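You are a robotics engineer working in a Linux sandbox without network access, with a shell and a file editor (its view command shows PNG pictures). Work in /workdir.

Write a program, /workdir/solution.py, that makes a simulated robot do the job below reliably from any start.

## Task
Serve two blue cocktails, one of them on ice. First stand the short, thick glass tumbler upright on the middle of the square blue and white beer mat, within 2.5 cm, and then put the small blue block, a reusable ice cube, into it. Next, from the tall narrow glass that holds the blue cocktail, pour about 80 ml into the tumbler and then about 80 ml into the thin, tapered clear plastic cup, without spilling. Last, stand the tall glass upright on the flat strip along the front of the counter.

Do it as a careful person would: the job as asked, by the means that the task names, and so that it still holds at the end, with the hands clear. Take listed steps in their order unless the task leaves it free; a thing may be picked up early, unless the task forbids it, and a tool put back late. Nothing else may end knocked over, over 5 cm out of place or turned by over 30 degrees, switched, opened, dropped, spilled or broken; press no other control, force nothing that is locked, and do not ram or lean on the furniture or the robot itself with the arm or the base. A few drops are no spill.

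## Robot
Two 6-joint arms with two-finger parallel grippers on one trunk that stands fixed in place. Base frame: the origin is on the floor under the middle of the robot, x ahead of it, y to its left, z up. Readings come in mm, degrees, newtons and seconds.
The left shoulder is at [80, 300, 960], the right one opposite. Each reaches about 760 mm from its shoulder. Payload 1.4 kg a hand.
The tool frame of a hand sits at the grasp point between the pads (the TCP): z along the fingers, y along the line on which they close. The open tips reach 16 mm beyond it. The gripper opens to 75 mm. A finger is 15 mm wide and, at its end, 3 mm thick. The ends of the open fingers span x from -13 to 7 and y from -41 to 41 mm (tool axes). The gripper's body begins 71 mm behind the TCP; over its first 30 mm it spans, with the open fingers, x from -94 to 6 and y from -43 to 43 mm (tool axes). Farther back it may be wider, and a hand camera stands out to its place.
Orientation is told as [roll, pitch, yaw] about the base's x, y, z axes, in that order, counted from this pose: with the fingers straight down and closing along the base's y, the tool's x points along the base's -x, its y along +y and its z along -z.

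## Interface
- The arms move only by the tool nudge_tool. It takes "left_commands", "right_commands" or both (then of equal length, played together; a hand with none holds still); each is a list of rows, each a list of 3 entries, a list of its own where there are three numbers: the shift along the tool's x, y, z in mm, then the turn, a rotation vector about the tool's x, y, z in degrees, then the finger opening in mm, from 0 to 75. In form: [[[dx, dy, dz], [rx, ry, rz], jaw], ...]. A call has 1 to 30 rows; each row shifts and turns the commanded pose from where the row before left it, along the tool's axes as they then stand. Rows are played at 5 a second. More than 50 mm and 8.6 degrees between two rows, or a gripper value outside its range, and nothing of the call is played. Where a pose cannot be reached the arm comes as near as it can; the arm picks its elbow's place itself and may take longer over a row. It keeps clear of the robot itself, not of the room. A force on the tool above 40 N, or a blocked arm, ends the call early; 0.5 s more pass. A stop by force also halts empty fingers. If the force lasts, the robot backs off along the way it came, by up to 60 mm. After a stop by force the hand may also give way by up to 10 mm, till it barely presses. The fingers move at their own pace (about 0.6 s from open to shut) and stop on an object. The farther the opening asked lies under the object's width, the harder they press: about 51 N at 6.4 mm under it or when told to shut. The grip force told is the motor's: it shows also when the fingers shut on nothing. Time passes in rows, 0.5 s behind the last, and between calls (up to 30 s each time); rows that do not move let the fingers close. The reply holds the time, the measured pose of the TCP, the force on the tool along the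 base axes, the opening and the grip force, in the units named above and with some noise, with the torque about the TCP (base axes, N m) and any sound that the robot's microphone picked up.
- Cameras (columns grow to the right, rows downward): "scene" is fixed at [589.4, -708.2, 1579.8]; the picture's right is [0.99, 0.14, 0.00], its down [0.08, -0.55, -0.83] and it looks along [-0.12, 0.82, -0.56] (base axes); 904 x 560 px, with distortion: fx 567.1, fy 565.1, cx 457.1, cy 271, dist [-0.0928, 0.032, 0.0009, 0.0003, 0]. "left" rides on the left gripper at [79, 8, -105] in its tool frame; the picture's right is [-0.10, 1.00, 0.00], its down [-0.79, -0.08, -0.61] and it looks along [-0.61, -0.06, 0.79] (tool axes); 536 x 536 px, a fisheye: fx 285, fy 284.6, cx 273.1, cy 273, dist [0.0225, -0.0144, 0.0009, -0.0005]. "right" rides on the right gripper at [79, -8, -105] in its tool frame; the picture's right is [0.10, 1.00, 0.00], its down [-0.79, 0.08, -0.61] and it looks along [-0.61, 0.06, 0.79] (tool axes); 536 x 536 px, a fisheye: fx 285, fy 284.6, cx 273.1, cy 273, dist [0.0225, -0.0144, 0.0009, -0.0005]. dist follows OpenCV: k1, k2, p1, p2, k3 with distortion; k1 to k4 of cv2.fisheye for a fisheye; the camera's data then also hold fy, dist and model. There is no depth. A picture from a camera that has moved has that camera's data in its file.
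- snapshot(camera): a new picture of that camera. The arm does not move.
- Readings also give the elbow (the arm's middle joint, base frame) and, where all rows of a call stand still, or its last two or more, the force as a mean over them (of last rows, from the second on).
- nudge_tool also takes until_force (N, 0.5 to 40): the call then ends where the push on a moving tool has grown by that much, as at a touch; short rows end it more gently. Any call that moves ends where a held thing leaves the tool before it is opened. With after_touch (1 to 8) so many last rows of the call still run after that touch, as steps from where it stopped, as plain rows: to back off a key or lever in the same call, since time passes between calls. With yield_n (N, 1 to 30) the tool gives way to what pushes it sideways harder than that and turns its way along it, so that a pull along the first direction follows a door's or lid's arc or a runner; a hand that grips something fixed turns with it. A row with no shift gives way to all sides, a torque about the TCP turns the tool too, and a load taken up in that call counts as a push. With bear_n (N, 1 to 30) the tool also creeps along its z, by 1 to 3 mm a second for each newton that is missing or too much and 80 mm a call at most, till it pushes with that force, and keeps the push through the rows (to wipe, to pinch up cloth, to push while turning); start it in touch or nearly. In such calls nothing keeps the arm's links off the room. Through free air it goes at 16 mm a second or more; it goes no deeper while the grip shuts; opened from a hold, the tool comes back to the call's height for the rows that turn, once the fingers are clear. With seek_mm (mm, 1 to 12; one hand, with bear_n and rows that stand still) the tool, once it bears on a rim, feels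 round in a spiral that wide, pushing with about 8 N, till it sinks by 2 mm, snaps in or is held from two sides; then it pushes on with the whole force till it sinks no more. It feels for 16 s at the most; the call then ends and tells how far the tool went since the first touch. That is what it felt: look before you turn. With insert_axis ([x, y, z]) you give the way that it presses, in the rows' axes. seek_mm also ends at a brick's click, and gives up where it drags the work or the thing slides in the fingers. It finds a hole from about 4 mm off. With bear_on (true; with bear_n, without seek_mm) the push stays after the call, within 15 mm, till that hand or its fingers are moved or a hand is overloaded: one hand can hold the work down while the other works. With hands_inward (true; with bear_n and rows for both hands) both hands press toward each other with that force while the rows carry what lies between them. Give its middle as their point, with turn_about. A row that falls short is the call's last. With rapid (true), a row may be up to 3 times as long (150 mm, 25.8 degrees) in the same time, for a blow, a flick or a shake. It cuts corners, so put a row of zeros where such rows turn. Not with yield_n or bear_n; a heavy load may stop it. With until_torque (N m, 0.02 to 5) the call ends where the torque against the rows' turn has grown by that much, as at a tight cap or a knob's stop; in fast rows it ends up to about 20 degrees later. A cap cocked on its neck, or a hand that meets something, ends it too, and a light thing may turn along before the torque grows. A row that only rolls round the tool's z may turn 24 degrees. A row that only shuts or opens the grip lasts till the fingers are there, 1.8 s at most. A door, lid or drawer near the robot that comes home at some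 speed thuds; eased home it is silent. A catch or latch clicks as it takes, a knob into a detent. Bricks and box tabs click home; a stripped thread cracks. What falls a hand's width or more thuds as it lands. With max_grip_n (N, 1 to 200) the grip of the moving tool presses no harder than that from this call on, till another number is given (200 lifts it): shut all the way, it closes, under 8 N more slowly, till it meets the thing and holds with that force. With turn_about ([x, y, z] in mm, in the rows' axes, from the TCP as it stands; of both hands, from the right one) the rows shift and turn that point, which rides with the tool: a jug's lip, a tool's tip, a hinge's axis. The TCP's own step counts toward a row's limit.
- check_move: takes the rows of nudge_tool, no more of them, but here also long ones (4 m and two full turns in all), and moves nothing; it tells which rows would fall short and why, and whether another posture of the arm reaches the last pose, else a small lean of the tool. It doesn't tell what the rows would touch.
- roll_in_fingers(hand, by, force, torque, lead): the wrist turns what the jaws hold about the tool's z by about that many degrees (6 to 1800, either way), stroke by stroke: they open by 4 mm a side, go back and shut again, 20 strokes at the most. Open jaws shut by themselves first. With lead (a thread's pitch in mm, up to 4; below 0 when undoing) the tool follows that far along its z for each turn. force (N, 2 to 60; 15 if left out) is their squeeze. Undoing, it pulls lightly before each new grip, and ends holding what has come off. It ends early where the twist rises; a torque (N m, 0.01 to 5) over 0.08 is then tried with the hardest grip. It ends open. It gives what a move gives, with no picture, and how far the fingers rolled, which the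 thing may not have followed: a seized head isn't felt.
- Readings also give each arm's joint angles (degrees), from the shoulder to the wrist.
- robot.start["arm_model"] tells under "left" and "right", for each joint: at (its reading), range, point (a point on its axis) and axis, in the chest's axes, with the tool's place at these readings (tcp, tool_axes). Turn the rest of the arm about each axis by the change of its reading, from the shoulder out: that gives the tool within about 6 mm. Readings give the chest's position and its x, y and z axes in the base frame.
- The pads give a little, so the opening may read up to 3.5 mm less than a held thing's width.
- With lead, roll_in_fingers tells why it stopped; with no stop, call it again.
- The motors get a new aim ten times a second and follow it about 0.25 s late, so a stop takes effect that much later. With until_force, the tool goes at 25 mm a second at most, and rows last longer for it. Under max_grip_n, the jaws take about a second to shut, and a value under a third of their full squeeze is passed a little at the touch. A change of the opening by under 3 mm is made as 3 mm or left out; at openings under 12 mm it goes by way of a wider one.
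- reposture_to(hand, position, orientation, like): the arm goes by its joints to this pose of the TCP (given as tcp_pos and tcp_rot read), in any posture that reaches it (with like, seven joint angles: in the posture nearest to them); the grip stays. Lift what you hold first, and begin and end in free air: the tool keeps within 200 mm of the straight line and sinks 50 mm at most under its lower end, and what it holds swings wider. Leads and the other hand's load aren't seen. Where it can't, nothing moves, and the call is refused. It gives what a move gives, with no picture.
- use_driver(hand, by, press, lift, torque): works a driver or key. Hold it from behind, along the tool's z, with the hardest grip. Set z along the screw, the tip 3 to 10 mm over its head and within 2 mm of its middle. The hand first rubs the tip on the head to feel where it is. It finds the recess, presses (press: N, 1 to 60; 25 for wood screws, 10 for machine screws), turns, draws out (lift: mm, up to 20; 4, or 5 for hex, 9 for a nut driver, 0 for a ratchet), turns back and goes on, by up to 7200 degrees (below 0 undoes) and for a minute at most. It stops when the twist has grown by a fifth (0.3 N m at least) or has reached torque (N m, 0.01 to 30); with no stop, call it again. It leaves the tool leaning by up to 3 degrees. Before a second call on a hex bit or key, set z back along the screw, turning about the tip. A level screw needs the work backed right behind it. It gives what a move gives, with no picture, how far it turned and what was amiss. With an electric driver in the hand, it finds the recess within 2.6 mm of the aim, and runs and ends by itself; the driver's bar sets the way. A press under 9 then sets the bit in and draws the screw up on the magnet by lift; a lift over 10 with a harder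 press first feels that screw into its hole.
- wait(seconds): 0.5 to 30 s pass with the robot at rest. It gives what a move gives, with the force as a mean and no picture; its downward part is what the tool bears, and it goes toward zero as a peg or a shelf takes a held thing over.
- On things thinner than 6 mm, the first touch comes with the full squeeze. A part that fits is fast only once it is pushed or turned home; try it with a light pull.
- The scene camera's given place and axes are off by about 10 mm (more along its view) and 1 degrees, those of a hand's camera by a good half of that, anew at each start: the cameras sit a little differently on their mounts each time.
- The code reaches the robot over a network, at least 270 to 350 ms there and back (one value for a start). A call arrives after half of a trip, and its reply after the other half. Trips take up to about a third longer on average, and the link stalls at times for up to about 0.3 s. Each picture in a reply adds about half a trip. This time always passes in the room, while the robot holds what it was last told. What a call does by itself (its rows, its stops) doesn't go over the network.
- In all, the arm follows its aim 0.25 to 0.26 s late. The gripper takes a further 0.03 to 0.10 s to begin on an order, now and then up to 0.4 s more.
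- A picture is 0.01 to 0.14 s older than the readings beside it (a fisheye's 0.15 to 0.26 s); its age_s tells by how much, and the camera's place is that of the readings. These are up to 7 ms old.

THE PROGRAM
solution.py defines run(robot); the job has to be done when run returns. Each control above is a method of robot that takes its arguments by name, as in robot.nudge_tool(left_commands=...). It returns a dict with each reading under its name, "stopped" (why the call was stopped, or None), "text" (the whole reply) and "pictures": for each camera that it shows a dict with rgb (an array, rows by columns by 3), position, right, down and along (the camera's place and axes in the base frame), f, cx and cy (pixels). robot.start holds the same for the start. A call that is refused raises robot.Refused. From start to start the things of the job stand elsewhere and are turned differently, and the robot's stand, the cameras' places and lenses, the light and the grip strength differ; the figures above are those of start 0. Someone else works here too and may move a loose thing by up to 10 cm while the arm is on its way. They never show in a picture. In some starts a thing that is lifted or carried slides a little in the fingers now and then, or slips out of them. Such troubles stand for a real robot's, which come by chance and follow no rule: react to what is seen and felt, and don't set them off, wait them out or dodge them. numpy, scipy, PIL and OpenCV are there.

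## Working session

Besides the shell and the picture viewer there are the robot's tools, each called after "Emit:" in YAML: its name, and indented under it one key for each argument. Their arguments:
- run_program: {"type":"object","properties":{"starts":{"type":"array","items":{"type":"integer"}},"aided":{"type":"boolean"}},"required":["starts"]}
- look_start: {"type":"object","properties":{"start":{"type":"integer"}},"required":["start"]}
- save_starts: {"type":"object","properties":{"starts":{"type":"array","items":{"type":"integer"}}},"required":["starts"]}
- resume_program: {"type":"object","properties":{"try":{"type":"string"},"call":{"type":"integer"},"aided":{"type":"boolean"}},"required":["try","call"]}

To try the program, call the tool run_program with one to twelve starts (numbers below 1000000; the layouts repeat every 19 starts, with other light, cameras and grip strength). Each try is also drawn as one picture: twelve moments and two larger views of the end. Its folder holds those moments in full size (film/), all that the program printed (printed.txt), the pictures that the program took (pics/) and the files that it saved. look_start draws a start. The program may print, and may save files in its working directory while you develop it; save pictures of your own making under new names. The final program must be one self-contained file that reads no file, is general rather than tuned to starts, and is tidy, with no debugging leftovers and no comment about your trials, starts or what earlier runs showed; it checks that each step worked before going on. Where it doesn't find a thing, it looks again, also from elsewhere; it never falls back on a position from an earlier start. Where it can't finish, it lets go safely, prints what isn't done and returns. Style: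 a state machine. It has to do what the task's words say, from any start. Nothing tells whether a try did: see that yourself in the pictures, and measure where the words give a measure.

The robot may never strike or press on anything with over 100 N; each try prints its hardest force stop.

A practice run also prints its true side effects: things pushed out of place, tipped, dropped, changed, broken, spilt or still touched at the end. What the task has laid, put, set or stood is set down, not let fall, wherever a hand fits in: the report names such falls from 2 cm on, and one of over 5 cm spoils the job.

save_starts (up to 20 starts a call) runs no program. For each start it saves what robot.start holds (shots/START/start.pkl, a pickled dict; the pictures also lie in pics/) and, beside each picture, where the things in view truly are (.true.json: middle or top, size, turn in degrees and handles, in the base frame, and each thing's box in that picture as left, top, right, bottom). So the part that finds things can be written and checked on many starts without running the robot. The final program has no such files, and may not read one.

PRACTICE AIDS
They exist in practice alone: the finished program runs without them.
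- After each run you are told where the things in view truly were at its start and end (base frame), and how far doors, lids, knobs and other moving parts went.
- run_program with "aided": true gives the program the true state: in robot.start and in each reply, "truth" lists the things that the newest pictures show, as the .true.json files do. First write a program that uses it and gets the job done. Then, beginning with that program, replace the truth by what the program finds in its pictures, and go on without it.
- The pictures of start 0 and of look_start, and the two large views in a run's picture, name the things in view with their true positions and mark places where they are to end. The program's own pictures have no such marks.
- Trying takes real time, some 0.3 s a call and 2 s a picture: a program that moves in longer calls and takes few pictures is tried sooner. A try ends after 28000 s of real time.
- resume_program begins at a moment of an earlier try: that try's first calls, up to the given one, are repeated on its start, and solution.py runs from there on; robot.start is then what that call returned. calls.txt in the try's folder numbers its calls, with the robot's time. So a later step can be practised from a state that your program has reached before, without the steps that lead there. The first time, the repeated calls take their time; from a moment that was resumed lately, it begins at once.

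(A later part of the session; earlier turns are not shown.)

```bash
cd /workdir && cat src/d_fingers.py src/e_arm.py src/f_hand.py
```

```text
# ---------------------------------------------------------------- the gripper's own shape

# The outline of one finger as its camera sees it: x, y from the pad, z in tool axes.
FINGER_EDGE = np.array([[6, 21.7, -45], [6, 7.4, -10.8], [6, 2.7, 16], [6, 0, 16], [-6.7, 0, 16], [-35.8, 0, -25]])
FINGER = np.array([[x, y, z] for z, wide, thick in ((16, -7, 3), (2, -17, 5.5), (-11, -26, 7.5), (-25, -42, 13),
                                                    (-48, -90, 23), (-71, -94, 25))
                   for x in (6, (6 + wide) / 2, wide) for y in (0, thick)], float)
PALM = np.stack(combinations(np.linspace(-94, 8, 5), np.linspace(-48, 48, 5), (-62, -101)), 1)
# Balls (x, y, z, radius) around the gripper's motor, the camera and the camera's bracket.
BALLS = np.array([[-44, 0, -120, 40], [-44, 0, -160, 42], [79, 0, -105, 18], [50, 0, -117, 14], [20, 0, -128, 14.0]])
MIRROR = np.array([1, -1, 1])


class Silhouette(Shape):
    channel, contrast = "shade", 0.25


def both_fingers(points, opening):
    points = points + [0, opening / 2, 0]
    return np.concatenate([points, points * MIRROR])


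def find_mount(view, opening):
    """How a hand's camera is shifted and turned on its mount, from the fingers in a view posed in tool axes.

    Also returns the share of the fingers' outline that was found.
    """
    counts = (10, 6, 2, 4, 10)
    edges = list(zip(FINGER_EDGE, FINGER_EDGE[1:], counts))
    points = both_fingers(np.concatenate([np.linspace(a, b, n + 2)[1:-1] for a, b, n in edges]), opening)
    tangents = np.concatenate([np.tile(unit(b - a), (n, 1)) for a, b, n in edges])
    tangents = np.concatenate([tangents, -tangents * MIRROR])

    def pixels_for(x, points=points):
        return view.lens((points - view.position - x[:3]) @ view.axes @ turn(x[3:]))

    x = np.zeros(6)
    normals = across(pixels_for(x, points + 0.1 * tangents) - pixels_for(x))
    shifts = np.stack(combinations(*[np.arange(-16, 16.1, 2)] * 3), 1)
    pixels, dark = view.lens((points - view.position - shifts[:, None]) @ view.axes), view.channels["dark"]
    steps = sample(dark, pixels - 2.5 * normals) - sample(dark, pixels + 2.5 * normals)
    x[:3] = shifts[np.argmax(np.clip(steps, -0.5, 0.5).mean(1))]
    for reach in (5, 3, 2):
        pixels = pixels_for(x)
        offsets, weights = trace(view, Silhouette(), pixels, normals, reach, 1.0)
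        targets = pixels + offsets[:, None] * normals

        def residuals(x):
            return dot(pixels_for(x) - targets, normals)

        x, _ = solve(residuals, x, weights, np.array([6, 6, 6, 0.4, 0.4, 0.4]), np.zeros(6), 0.5 + 0.3 * reach)
    return x[:3], turn(x[3:]), float(np.mean(weights * (np.abs(residuals(x)) < 1.0)))


# ---------------------------------------------------------------- arms

class Arm:
    """Closed-form kinematics of one arm, for many tool poses at once."""

    STIFFNESS = np.array([80.0, 80.0, 90.0, 10.0, 10.0, 10.0]) * 1000   # N mm per radian, of each joint

    def __init__(self, model, chest, side):
        joints = [i for i, axis in enumerate(model["axis"]) if np.any(axis)]
        points, axes = np.array(model["point"])[joints] + chest, np.array(model["axis"])[joints]
        wrist = points[4] + axes[4] * ((points[5] - points[4]) @ axes[4])
        tcp, tool = np.array(model["tcp"]) + chest, np.array(model["tool_axes"]).T
        self.side = side
        self.base = at_height(points[0], points[1][2])
        self.links = np.linalg.norm(np.diff([self.base, points[1], points[2], points[3], wrist], axis=0), axis=1)
        self.wrist = (wrist - tcp) @ tool
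        self.limits = np.array(model["range"], float)[joints]
        self.zero = np.zeros(6)
        self.zero = np.array(model["at"])[joints] - self.posture(tcp, tool)[0]
        self.limits[2, 0] = self.zero[2] + 12   # keeps the elbow from straightening

    def posture(self, position, axes):
        """Joint angles, points on the joints' axes, and those axes. Too far a pose gives a stretched arm."""
        offset, upper, fore, drop = self.links
        wrist = position + axes @ self.wrist
        out = unit((wrist - self.base) * [1, 1, 0])
        left, finger, closing = np.cross(UP, out), axes[..., 2], axes[..., 1]
        down = unit(finger - left * dot(finger, left)[..., None])
        shoulder, bend = self.base + offset * out, wrist - drop * down
        span = np.linalg.norm(bend - shoulder, axis=-1)

        def from_vertical(vector):
            return np.arctan2(dot(vector, out), vector[..., 2]) % (2 * np.pi)

        def corner(a, b, opposite):
            return np.arccos(np.clip((a * a + b * b - opposite * opposite) / (2 * a * b), -1, 1))

        lean, flex = from_vertical(bend - shoulder) - corner(upper, span, fore), np.pi - corner(upper, fore, span)
        elbow = shoulder + upper * (np.sin(lean)[..., None] * out + np.cos(lean)[..., None] * UP)
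        hinge = np.cross(down, left)
        angles = np.degrees(np.stack([
            -self.side * np.arctan2(out[..., 1], out[..., 0]), lean, flex, from_vertical(down) - lean - flex,
            self.side * np.arcsin(np.clip(dot(finger, left), -1, 1)),
            -self.side * np.arctan2(dot(closing, hinge), dot(closing, np.cross(hinge, finger)))], -1))
        points = np.stack([self.base + 0 * wrist, shoulder, elbow, bend, wrist, wrist], -2)
        lines = np.stack([-self.side * UP + 0 * wrist, left, left, left, self.side * hinge, -self.side * finger], -2)
        return angles + self.zero, points, lines

    def ease(self, angles):
        """How far joint angles lie inside the arm's range; below 0 they are out of reach."""
        return np.minimum(angles - self.limits[:, 0], self.limits[:, 1] - angles).min(-1)

    def within_range(self, angles):
        """The nearest angles that the arm can take. Too straight an elbow is bent at the cost of reach alone."""
        missing = np.maximum(self.limits[2, 0] - angles[..., 2:3], 0)
        return np.clip(angles + missing * [0, -0.5, 1, -0.5, 0, 0], *self.limits.T)

    def pose(self, angles):
        """Position and axes of the tool at these joint angles."""
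        offset, upper, fore, drop = self.links
        swing, lean, flex, bend, fold, roll = np.moveaxis(np.radians(angles - self.zero)[..., None], -2, 0)
        out = heading(-self.side * np.degrees(swing[..., 0]))
        left = np.cross(UP, out)
        first, second, down = (np.sin(a) * out + np.cos(a) * UP for a in (lean, lean + flex, lean + flex + bend))
        finger, hinge = np.cos(fold) * down + np.sin(self.side * fold) * left, np.cross(down, left)
        closing = np.cos(roll) * np.cross(hinge, finger) - np.sin(self.side * roll) * hinge
        axes = np.stack([np.cross(closing, finger), closing, finger], -1)
        return self.base + offset * out + upper * first + fore * second + drop * down - axes @ self.wrist, axes

    def give(self, position, axes, weight, centre):
        """How far each joint gives way under a weight (N) that hangs at `centre` (tool axes)."""
        _, points, lines = self.posture(position, axes)
        levers = np.cross(lines, (position + axes @ centre)[..., None, :] - points)[..., 2]
        return np.degrees(-np.asarray(weight)[..., None] * levers / self.STIFFNESS)


# ---------------------------------------------------------------- hands

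SHUT = 0.8   # fingers that read less than this hold nothing


def blend(poses, marks, at):
    """Poses in between a list of poses that are reached at the given marks."""
    positions, axes = (np.array(part) for part in zip(*poses))
    leg = np.clip(np.searchsorted(marks, at) - 1, 0, len(poses) - 2)
    share = ((at - marks[leg]) / (marks[leg + 1] - marks[leg]))[:, None]
    turns = Rotation.from_matrix(np.swapaxes(axes[:-1], 1, 2) @ axes[1:]).as_rotvec()
    return (positions[leg] + share * (positions[leg + 1] - positions[leg]),
            axes[leg] @ Rotation.from_rotvec(share * turns[leg]).as_matrix())


def timing(poses, speed, rate):
    """When each of a list of poses is reached, at `speed` mm and `rate` degrees a unit of time."""
    legs = [max(np.linalg.norm(b[0] - a[0]) / speed, np.linalg.norm(turn_vector(a[1].T @ b[1])) / rate, 1e-6)
            for a, b in zip(poses, poses[1:])]
    return np.r_[0, np.cumsum(legs)]


def raised(pose, by):
    return pose[0] + by * UP, pose[1]


class Load(NamedTuple):
    """A thing in the fingers."""
    name: str
    foot: np.ndarray         # the middle of its foot, in tool axes
    axes: np.ndarray         # its own axes, in tool axes
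    pitch: float             # the tool's pitch at which it is about upright
    width: float = 0.0       # the opening as read when it was taken
    seat: np.ndarray = None  # its foot when it was taken

    def hull(self):
        return posed(SHAPES[self.name].hull(), self.foot, self.axes)

    def centre(self):
        return self.foot + 0.36 * SHAPES[self.name].height * self.axes[:, 2]

    def slid(self):
        return float(np.linalg.norm(self.foot - self.seat))

    def lean(self):
        """The turn that would right it while the tool is at its pitch and points along x."""
        return np.degrees(np.cross(attitude(0, self.pitch) @ self.axes[:, 2], UP))

    def upright(self, azimuth):
        """The tool's axes at which it is upright, with the fingers towards `azimuth`."""
        return attitude(azimuth, 0) @ FINGERS_DOWN @ turn(self.lean()) @ attitude(0, self.pitch)

    def tilt(self, axes):
        """How far it is from upright while the tool has these axes."""
        return float(np.degrees(np.arccos(np.clip(axes[2] @ self.axes[:, 2], -1, 1))))


class Hand:
    """One arm with its gripper and camera. Poses are true ones; the arm's flaws are made up for in here.

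    Its offsets are the true joint angles less the read ones, followed by a shift of the whole arm.
    """

    ROW = 0.2   # seconds
    HOP = np.outer([0.25, 0.5, 0.75, 1, 0.75, 0.48, 0.25, 0.09, 0], [0, -1.6, -1.6, -1.6, 0, 0])
    doubt = np.diag([1.0, 1.0, 1.2, 3.0, 3.0, 2.5, 5.0, 5.0, 4.0]) ** 2
    noise = np.array([1.5, 1.5, 0.6])

    def __init__(self, robot, name, side):
        self.robot, self.name, self.side, self.reading = robot, name, side, robot.start
        self.arm = Arm(robot.start["arm_model"][name], np.array(robot.start["chest position"]), side)
        self.offsets = np.zeros(9)
        self.trim = np.zeros(6)   # joint angles that are added to the command against friction
        self.load, self.weight, self.centre = None, 0.0, np.zeros(3)
        self.opening = 75.0
        self.aim = self.command = position, axes = self.read_pose()
        self.blank = view = View(robot.start["pictures"][name])
        self.stated_mount = self.mount = (view.position - position) @ axes, axes.T @ view.axes

    # -- where it is

    def read_pose(self):
        rotation = Rotation.from_euler("xyz", self.reading[self.name + "_tcp_rot"], degrees=True)
        return np.array(self.reading[self.name + "_tcp_pos"], float), rotation.as_matrix() @ FINGERS_DOWN

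    def true_pose(self, read, offsets):
        position, axes = self.arm.pose(self.arm.posture(*read)[0] + offsets[:6])
        return position + offsets[6:], axes

    def pose(self):
        return self.true_pose(self.read_pose(), self.offsets)

    def angles(self, positions, axes):
        """The joint angles that are read at true poses."""
        return self.arm.posture(positions - self.offsets[6:], axes)[0] - self.offsets[:6]

    def correct(self, offsets):
        self.aim = self.true_pose(self.arm.pose(self.angles(*self.aim)), offsets)
        self.offsets = offsets

    def width(self):
        return self.reading[self.name + "_grip_width"]

    def lost_load(self):
        return bool(self.load) and self.width() < SHUT

    def holds_badly(self):
        """Whether the load has slid far in the fingers or is about to slip off them."""
        return self.load.slid() > 18 or abs(self.width() - self.load.width) > min(0.3 * self.load.width, 4)

    def error(self):
        """Shift and turn from where the tool is to where it should be."""
        position, axes = self.pose()
        return self.aim[0] - position, turn_vector(self.aim[1] @ axes.T)

    # -- what it can do

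    def ease(self, positions, axes, load):
        angles = self.angles(positions, axes)
        if load:
            angles = angles - self.arm.give(positions, axes, SHAPES[load.name].weight, load.centre())
        return self.arm.ease(angles)

    def body(self, positions, axes, opening):
        """Middles and radii of balls that stand for the gripper and the forearm, at many poses."""
        points = np.concatenate([both_fingers(FINGER, opening), PALM])
        joints = self.arm.posture(positions, axes)[1]
        elbow, bend = joints[..., 2:3, :], joints[..., 3:4, :]
        forearm = elbow + np.linspace(0, 1, 5)[:, None] * (bend - elbow)
        middles = np.concatenate([posed(np.concatenate([points, BALLS[:, :3]]), positions, axes), forearm], -2)
        return middles, np.r_[np.zeros(len(points)), BALLS[:, 3], np.full(5, 45.0)]

    # -- moving

    def commands(self, positions, axes, weights, trims):
        angles = self.angles(positions, axes) + trims - self.arm.give(positions, axes, weights, self.centre)
        return self.arm.pose(self.arm.within_range(angles))

    def play(self, positions, axes):
        poses = [self.command, *zip(positions, axes)]
        rows = [[((b[0] - a[0]) @ a[1]).tolist(), turn_vector(a[1].T @ b[1]).tolist(), float(self.opening)]
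                for a, b in zip(poses, poses[1:])]
        self.reading = self.robot.nudge_tool(**{self.name + "_commands": rows})
        self.command = poses[-1]
        trouble = self.reading["stopped"] or next((key for key in self.reading if "out of reach" in key), None)
        if trouble:
            self.stay()
            raise Setback(f"the {self.name} hand was stopped: {trouble}")

    def stay(self):
        """Commands the pose where the tool is outright, as a stop leaves the arm with a command of its own."""
        self.aim, self.trim = self.pose(), np.zeros(6)
        self.command = position, axes = self.commands(*self.aim, self.weight, self.trim)
        orientation = Rotation.from_matrix(axes @ FINGERS_DOWN).as_euler("xyz", degrees=True)
        self.reading = self.robot.reposture_to(hand=self.name, position=position.tolist(),
                                               orientation=orientation.tolist(),
                                               like=list(self.reading[self.name + "_joint angles"]))

    def move(self, poses, speed=150.0, rate=30.0, weight=None, trim=None):
        """Goes smoothly through poses while the borne weight and the trim change to the given ones.

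        With a heavy load, each call ends in a small hop: coming from above, friction takes from the arm's sag
        instead of adding to it, and the arm isn't taken for blocked.
        """
        poses = [self.aim, *poses]
        marks = timing(poses, speed * self.ROW, rate * self.ROW)
        weights = np.array([self.weight, self.weight if weight is None else weight])
        trims = np.array([self.trim, self.trim if trim is None else trim])
        length = max(marks[-1] + np.abs(trims[1] - trims[0]).max() / 2 + abs(weights[1] - weights[0]), 1.0)
        calls = int(np.ceil(length / 22))
        count = int(np.ceil(length / calls)) + 3
        paces = np.minimum(np.minimum(np.arange(count), np.arange(count)[::-1]) + 1, 4.0)
        for call in range(calls):
            shares = (call + np.cumsum(np.r_[paces, np.zeros(5)]) / paces.sum()) / calls
            positions, axes = blend(poses, marks, shares * marks[-1])
            weight, trim = np.interp(shares, [0, 1], weights), trims[0] + shares[:, None] * (trims[1] - trims[0])
            hop = weight[-1] > 3 and self.load and self.load.tilt(axes[-1]) < 30
            if hop:
                trim[-len(self.HOP):] += self.HOP
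            rows = slice(None if hop else count)
            self.play(*self.commands(positions[rows], axes[rows], weight[rows], trim[rows]))
            self.aim, self.weight, self.trim = (positions[-1], axes[-1]), weight[-1], trim[-1]

    def settle(self, shift=2.0, angle=1.5, tries=3):
        """Trims the command till the tool is at its aim."""
        for _ in range(tries):
            off, turned = self.error()
            if np.linalg.norm(off) < shift and np.linalg.norm(turned) < angle:
                break
            lag = self.angles(*self.aim) - self.angles(*self.pose())
            self.move([self.aim], trim=np.clip(self.trim + lag, -6, 6))

    def grip(self, opening):
        self.opening = opening
        self.play([self.command[0]], [self.command[1]])
        return self.width()

    # -- looking

    def camera(self, view, offsets):
        position, axes = self.true_pose(view.read_pose, offsets)
        return position + axes @ self.mount[0], axes @ self.mount[1]

    def pixels(self, points):
        """Where points given in tool axes show in the hand's pictures."""
        return self.blank.lens((points - self.mount[0]) @ self.mount[1])

    def masked(self, view, opening, load):
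        """A copy of a view of this hand's camera in which the gripper and a load are left out."""
        view = copy.copy(view)
        view.usable = self.blank.usable.copy()
        parts = np.split(both_fingers(FINGER, opening), 2) + [PALM] + ([load.hull()] if load else [])
        for part in parts:
            view.hide(self.pixels(part))
        return view

    def look(self):
        """A new view from the hand's camera."""
        view = View(self.robot.snapshot(camera=self.name)["pictures"][self.name])
        axes = view.axes @ self.stated_mount[1].T
        view.eye, view.read_pose = self, (view.position - axes @ self.stated_mount[0], axes)
        view.position, view.axes = self.camera(view, self.offsets)
        return self.masked(view, self.width(), self.load)

    def in_tool_axes(self, view):
        """A copy of a view of this hand's camera that is posed in tool axes and has nothing left out."""
        view = copy.copy(view)
        (view.position, view.axes), view.usable = self.mount, self.blank.usable.copy()
        return view

    def calibrate(self):
        """Finds how the camera sits on its mount. Returns whether the fingers showed well enough."""
        self.mount = self.stated_mount
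        shift, twist, score = find_mount(self.in_tool_axes(self.look()), self.width())
        if score > 0.5:
            self.mount = self.mount[0] + shift, self.mount[1] @ twist
        return score > 0.5
```

```bash
cd /workdir && cat src/i_level.py; sed -n 44,73p src/h_plan.py
```

```text
# ---------------------------------------------------------------- the tall glass in the fingers

GLASS_FLOOR = 13.3                                        # the thickness of its bottom
LEVELS = np.arange(GLASS_FLOOR, GLASS.height, 0.25)
BORES = np.linspace(27.45, 30.0, len(LEVELS))             # its inner radius at each level
VOLUMES = np.cumsum(np.pi * BORES ** 2) * 0.25 / 1000     # ml up to each level
BORE = 29.0


def capacity(tilts):
    """The most ml that the tall glass holds at some tilts."""
    dry = np.clip((BORES[-1] - (GLASS.height - LEVELS) / np.tan(np.radians(tilts))[..., None]) / BORES, -1, 1)
    return (np.arccos(dry) - dry * np.sqrt(1 - dry ** 2)) @ BORES ** 2 * 0.25 / 1000


def glass_weight(volume):
    return 3.2 + 0.0098 * volume


def brimming_tilt(volume):
    """The tilt at which the tall glass just holds a volume."""
    tilts = np.linspace(89, 10, 159)
    return float(np.interp(volume, capacity(tilts), tilts))


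def wall(angles, heights):
    """Points on the outside of the tall glass, which widens a little towards its rim."""
    angles, heights = np.broadcast_arrays(np.asarray(angles, float), np.asarray(heights, float))
    radii = np.interp(heights, [0, GLASS.height], [29.2, GLASS.radius])
    return radii[..., None] * heading(angles) + heights[..., None] * UP


def disc_edges(eye, height, index, normal=UP):
    """Where the near and the far edge of a disc in the tall glass show on its wall, through matter of some index."""
    span, radius = np.radians(np.linspace(-55, 55, 28)), GLASS.ring
    away, level = np.hypot(eye[..., :1], eye[..., 1:2]), eye[..., 2:]
    distances = np.sqrt(away ** 2 + radius ** 2 - 2 * away * radius * np.cos(span))
    bend = np.arcsin(away * np.sin(span) / distances / index)
    angles = bearing(eye)[..., None] + np.degrees(span)
    near, far = (height - BORE * heading(a) @ normal / normal[2] for a in (angles, angles + 180 - 2 * np.degrees(bend)))
    return wall(angles, near), wall(angles, level + (far - level) / (1 + 2 * BORE * np.cos(bend) / index / distances))


def glass_curves(eye):
    """The edges of the tall glass's floor and foot, its rim and its sides, as seen from many places."""
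    facing, half = bearing(eye)[:, None], np.degrees(np.arccos(GLASS.ring / np.hypot(eye[:, :1], eye[:, 1:2])))
    return np.stack([*disc_edges(eye, GLASS_FLOOR, 1.35), *disc_edges(eye, 0.0, 1.5),
                     GLASS.ring * heading(facing + np.linspace(50, 300, 28)) + (GLASS.height - 0.5) * UP,
                     *(wall(facing + side * half, np.linspace(3, 140, 28)) for side in (-1, 1))], 1)


def floor_shows(hand):
    """Whether the floor of the tall glass in a hand, from which levels are measured, lies well inside its pictures."""
    load, view = hand.load, hand.blank
    edge = load.foot + load.axes @ wall(bearing((hand.mount[0] - load.foot) @ load.axes), GLASS_FLOOR)
    return bool(view.sees(view.middle + 1.15 * (hand.pixels(edge) - view.middle)))


class CloseUp:
    """A view, posed in tool axes, of the tall glass in or between the fingers."""

    def __init__(self, view):
        self.view = view
        logs = np.log(cv2.GaussianBlur(view.rgb, (0, 0), 0.7) + 12)
        self.tint = cv2.GaussianBlur(logs @ np.float32([-1, 0.5, 0.5]), (0, 0), 0.8)
        right, down = (cv2.Sobel(logs, -1, *order, scale=1 / 8) for order in ((1, 0), (0, 1)))
        xx, xy, yy = (cv2.GaussianBlur(part.mean(2), (0, 0), 1.2) for part in (right ** 2, right * down, down ** 2))
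        self.grain = np.array([xx - yy, 2 * xy]) / (xx + yy + 0.03 ** 2)

    def follow(self, curves, foot, axes):
        """For curves on the glass: how well an edge runs along each, and how much bluer it is below than above."""
        pixels = self.view.project(posed(curves, foot, axes).astype(np.float32))
        normals = across(np.gradient(pixels, axis=-2))
        x, y = np.moveaxis(normals, -1, 0)
        edges = sample(self.grain[0], pixels) * (x * x - y * y) + sample(self.grain[1], pixels) * 2 * x * y
        steps = sample(self.tint, pixels + 2.5 * normals) - sample(self.tint, pixels - 2.5 * normals)
        return edges.mean(-1), np.clip(steps / 0.15, -1, 1).mean(-1)

    def locate(self, load, play):
        """The load as the picture shows it, and how well. `play` is how far it may be off: see `ways`."""
        closing, upright = np.eye(3)[1], load.axes[:, 2]
        ways = np.array([upright, np.cross(closing, upright), closing])   # three shifts; turns about the last two
        mean, spread = np.zeros(5), np.diag(play ** 2)
        for count in (3000, 1500, 800, 500, 500, 500, 500):
            guesses = RANDOM.multivariate_normal(mean, spread, count)
            turns = Rotation.from_rotvec(guesses[:, 3:] @ ways[1:], degrees=True).as_matrix()
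            feet, axes = turns @ load.foot + guesses[:, :3] @ ways, turns @ load.axes
            eyes = np.einsum("ni,nij->nj", self.view.position - feet, axes)
            edges, steps = self.follow(glass_curves(eyes), feet[:, None], axes[:, None])
            scores = edges @ [0.12, 0.1, 0.13, 0.1, 0.25, 0.15, 0.15] - 0.3 * steps[:, 0]
            best = np.argsort(0.01 * np.sum((guesses / play) ** 2, 1) - scores)[:40]
            mean, spread = guesses[best].mean(0), 1.5 * np.cov(guesses[best].T) + np.diag((play / 60) ** 2)
        k = best[0]
        return load._replace(foot=feet[k], axes=axes[k]), float(scores[k])

    def volume(self, load, up, bounds, expected):
        """The ml in the glass, from the edges of the cocktail's surface, and how well these show."""
        eye, up, scores = (self.view.position - load.foot) @ load.axes, up @ load.axes, []
        possible = (VOLUMES > max(bounds[0], 17)) & (VOLUMES < max(bounds[1], 25))
        levels, volumes = LEVELS[possible], VOLUMES[possible]
        for tilts in zip(*combinations(*[(-2.4, -1.2, 0, 1.2, 2.4)] * 2)):
            curves = np.stack(disc_edges(eye, levels[:, None], 1.35, turn([*tilts, 0]) @ up), 1)
            edges, steps = self.follow(curves, load.foot, load.axes)
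            scores.append(edges @ [0.6, 0.4] + steps @ [0.4, 0.1] - 0.008 * np.sum(np.square(tilts)))
        scores = np.max(scores, 0)
        surprise = 0 if expected is None else np.minimum(((volumes - expected) / 40) ** 2, 1)
        k = np.argmax(scores + 0.004 * levels - 0.2 * surprise)   # edges behind the glass show low down only
        return float(volumes[k]), float(scores[k])


# ---------------------------------------------------------------- how a load sits in the fingers
# Each of these takes a view that is posed in tool axes, and returns the load as it shows there and how well it does.

def seat_of_glass(view, load):
    close_up = CloseUp(view)
    best, best_score = close_up.locate(load, np.array([0.7, 0.5, 0.3, 0.25, 0.5]))
    for slide in (0, 22, 44):
        guess = load._replace(foot=load.foot - slide * load.axes[:, 2])
        found, score = close_up.locate(guess, np.array([9, 4, 1.5, 1.5, 6]))
        if score > best_score + 0.04:   # edges behind the glass can mimic a small slide
            best, best_score = found, score
        if best_score > 0.7:
            break
    return best, best_score


def seat_of_tumbler(view, load):
    view = copy.copy(view)
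    view.position, view.axes = (view.position - load.foot) @ load.axes, load.axes.T @ view.axes
    places = TUMBLER_FLOOR.candidates(view, around(np.zeros(2), 16), np.arange(-24, 7, 3.0), 3) + [np.zeros(4)]
    best = max((fit(view, TUMBLER_FLOOR, place) for place in places), key=lambda sighting: sighting.score)
    return load._replace(foot=load.foot + load.axes @ best.place[:3]), best.score


def seat_of_cube(view, load):
    def pose_for(x):
        swing = turn([0, x[2], 0])
        return swing @ load.foot + [x[0], x[3], x[1]], swing @ load.axes

    x, _, score = fit_outline(view, CUBE, pose_for, np.zeros(4), np.array([8, 8, 8, 1.0]), (24, 16, 10, 4, 2, 1.5))
    foot, axes = pose_for(x)
    return load._replace(foot=foot, axes=axes), score


SEATS = {"glass": seat_of_glass, "tumbler": seat_of_tumbler, "cube": seat_of_cube}
    """The way from a grasp to where the open fingers are well clear of the thing."""
    if name == "glass":
        return 10 * UP - 65 * np.cross(axes[..., 1], UP)
    return 60 * UP + 0 * axes[..., 1]


def grasp_poses(name, place, radial):
    """Positions, axes and pitches of the tool for the ways to take a thing, from about the bearing `radial`."""
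    if name == "glass":
        azimuth, pitch = combinations(radial + np.arange(-60, 61, 7.5), [GLASS_PITCH])
        return place[:3] + GLASS_GRIP * UP + 0 * heading(azimuth), attitude(azimuth, pitch), pitch
    if name == "tumbler":   # pinched by its wall, which holds the better the steeper the fingers are
        azimuth, pitch, side = combinations(radial + np.arange(-60, 61, 12), (25, 35, 44, 48, 51, 54, 57, 60), (-1, 1))
        depth, aside, reach = 2 + 22 * np.cos(np.radians(pitch)), 37.5 * side, 0.7
    else:                   # by its top, so that it can be lowered far into the tumbler
        azimuth, pitch = combinations(place[3] + np.arange(4) * 90, (17, 24, 30, 35, 40, 44, 48, 52, 56))
        depth, aside, reach = np.full(len(pitch), 10.0), 0 * pitch, 2.0
    ahead = np.minimum(reach * depth * np.tan(np.radians(pitch - WEDGE)), 12)
    tips = (place[:3] + (SHAPES[name].height - depth)[:, None] * UP + aside[:, None] * heading(azimuth + 90)
            + ahead[:, None] * heading(azimuth))
    axes = attitude(azimuth, pitch)
    return tips - 16 * axes[..., 2], axes, pitch


class Planner:
    """Chooses poses and ways that the arms can reach and that keep clear of everything on the map."""

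    def __init__(self, world):
        self.world = world
```

```bash
cd /workdir && cat src/*.py > solution.py && python3 -m pyflakes solution.py 2>&1 | head; python3 -c "import solution; print('ok')"; rm -rf __pycache__; cp -r src /tmp/src_015; wc -l solution.py
```

```text
python3.13: No module named pyflakes
ok
1922 solution.py
```

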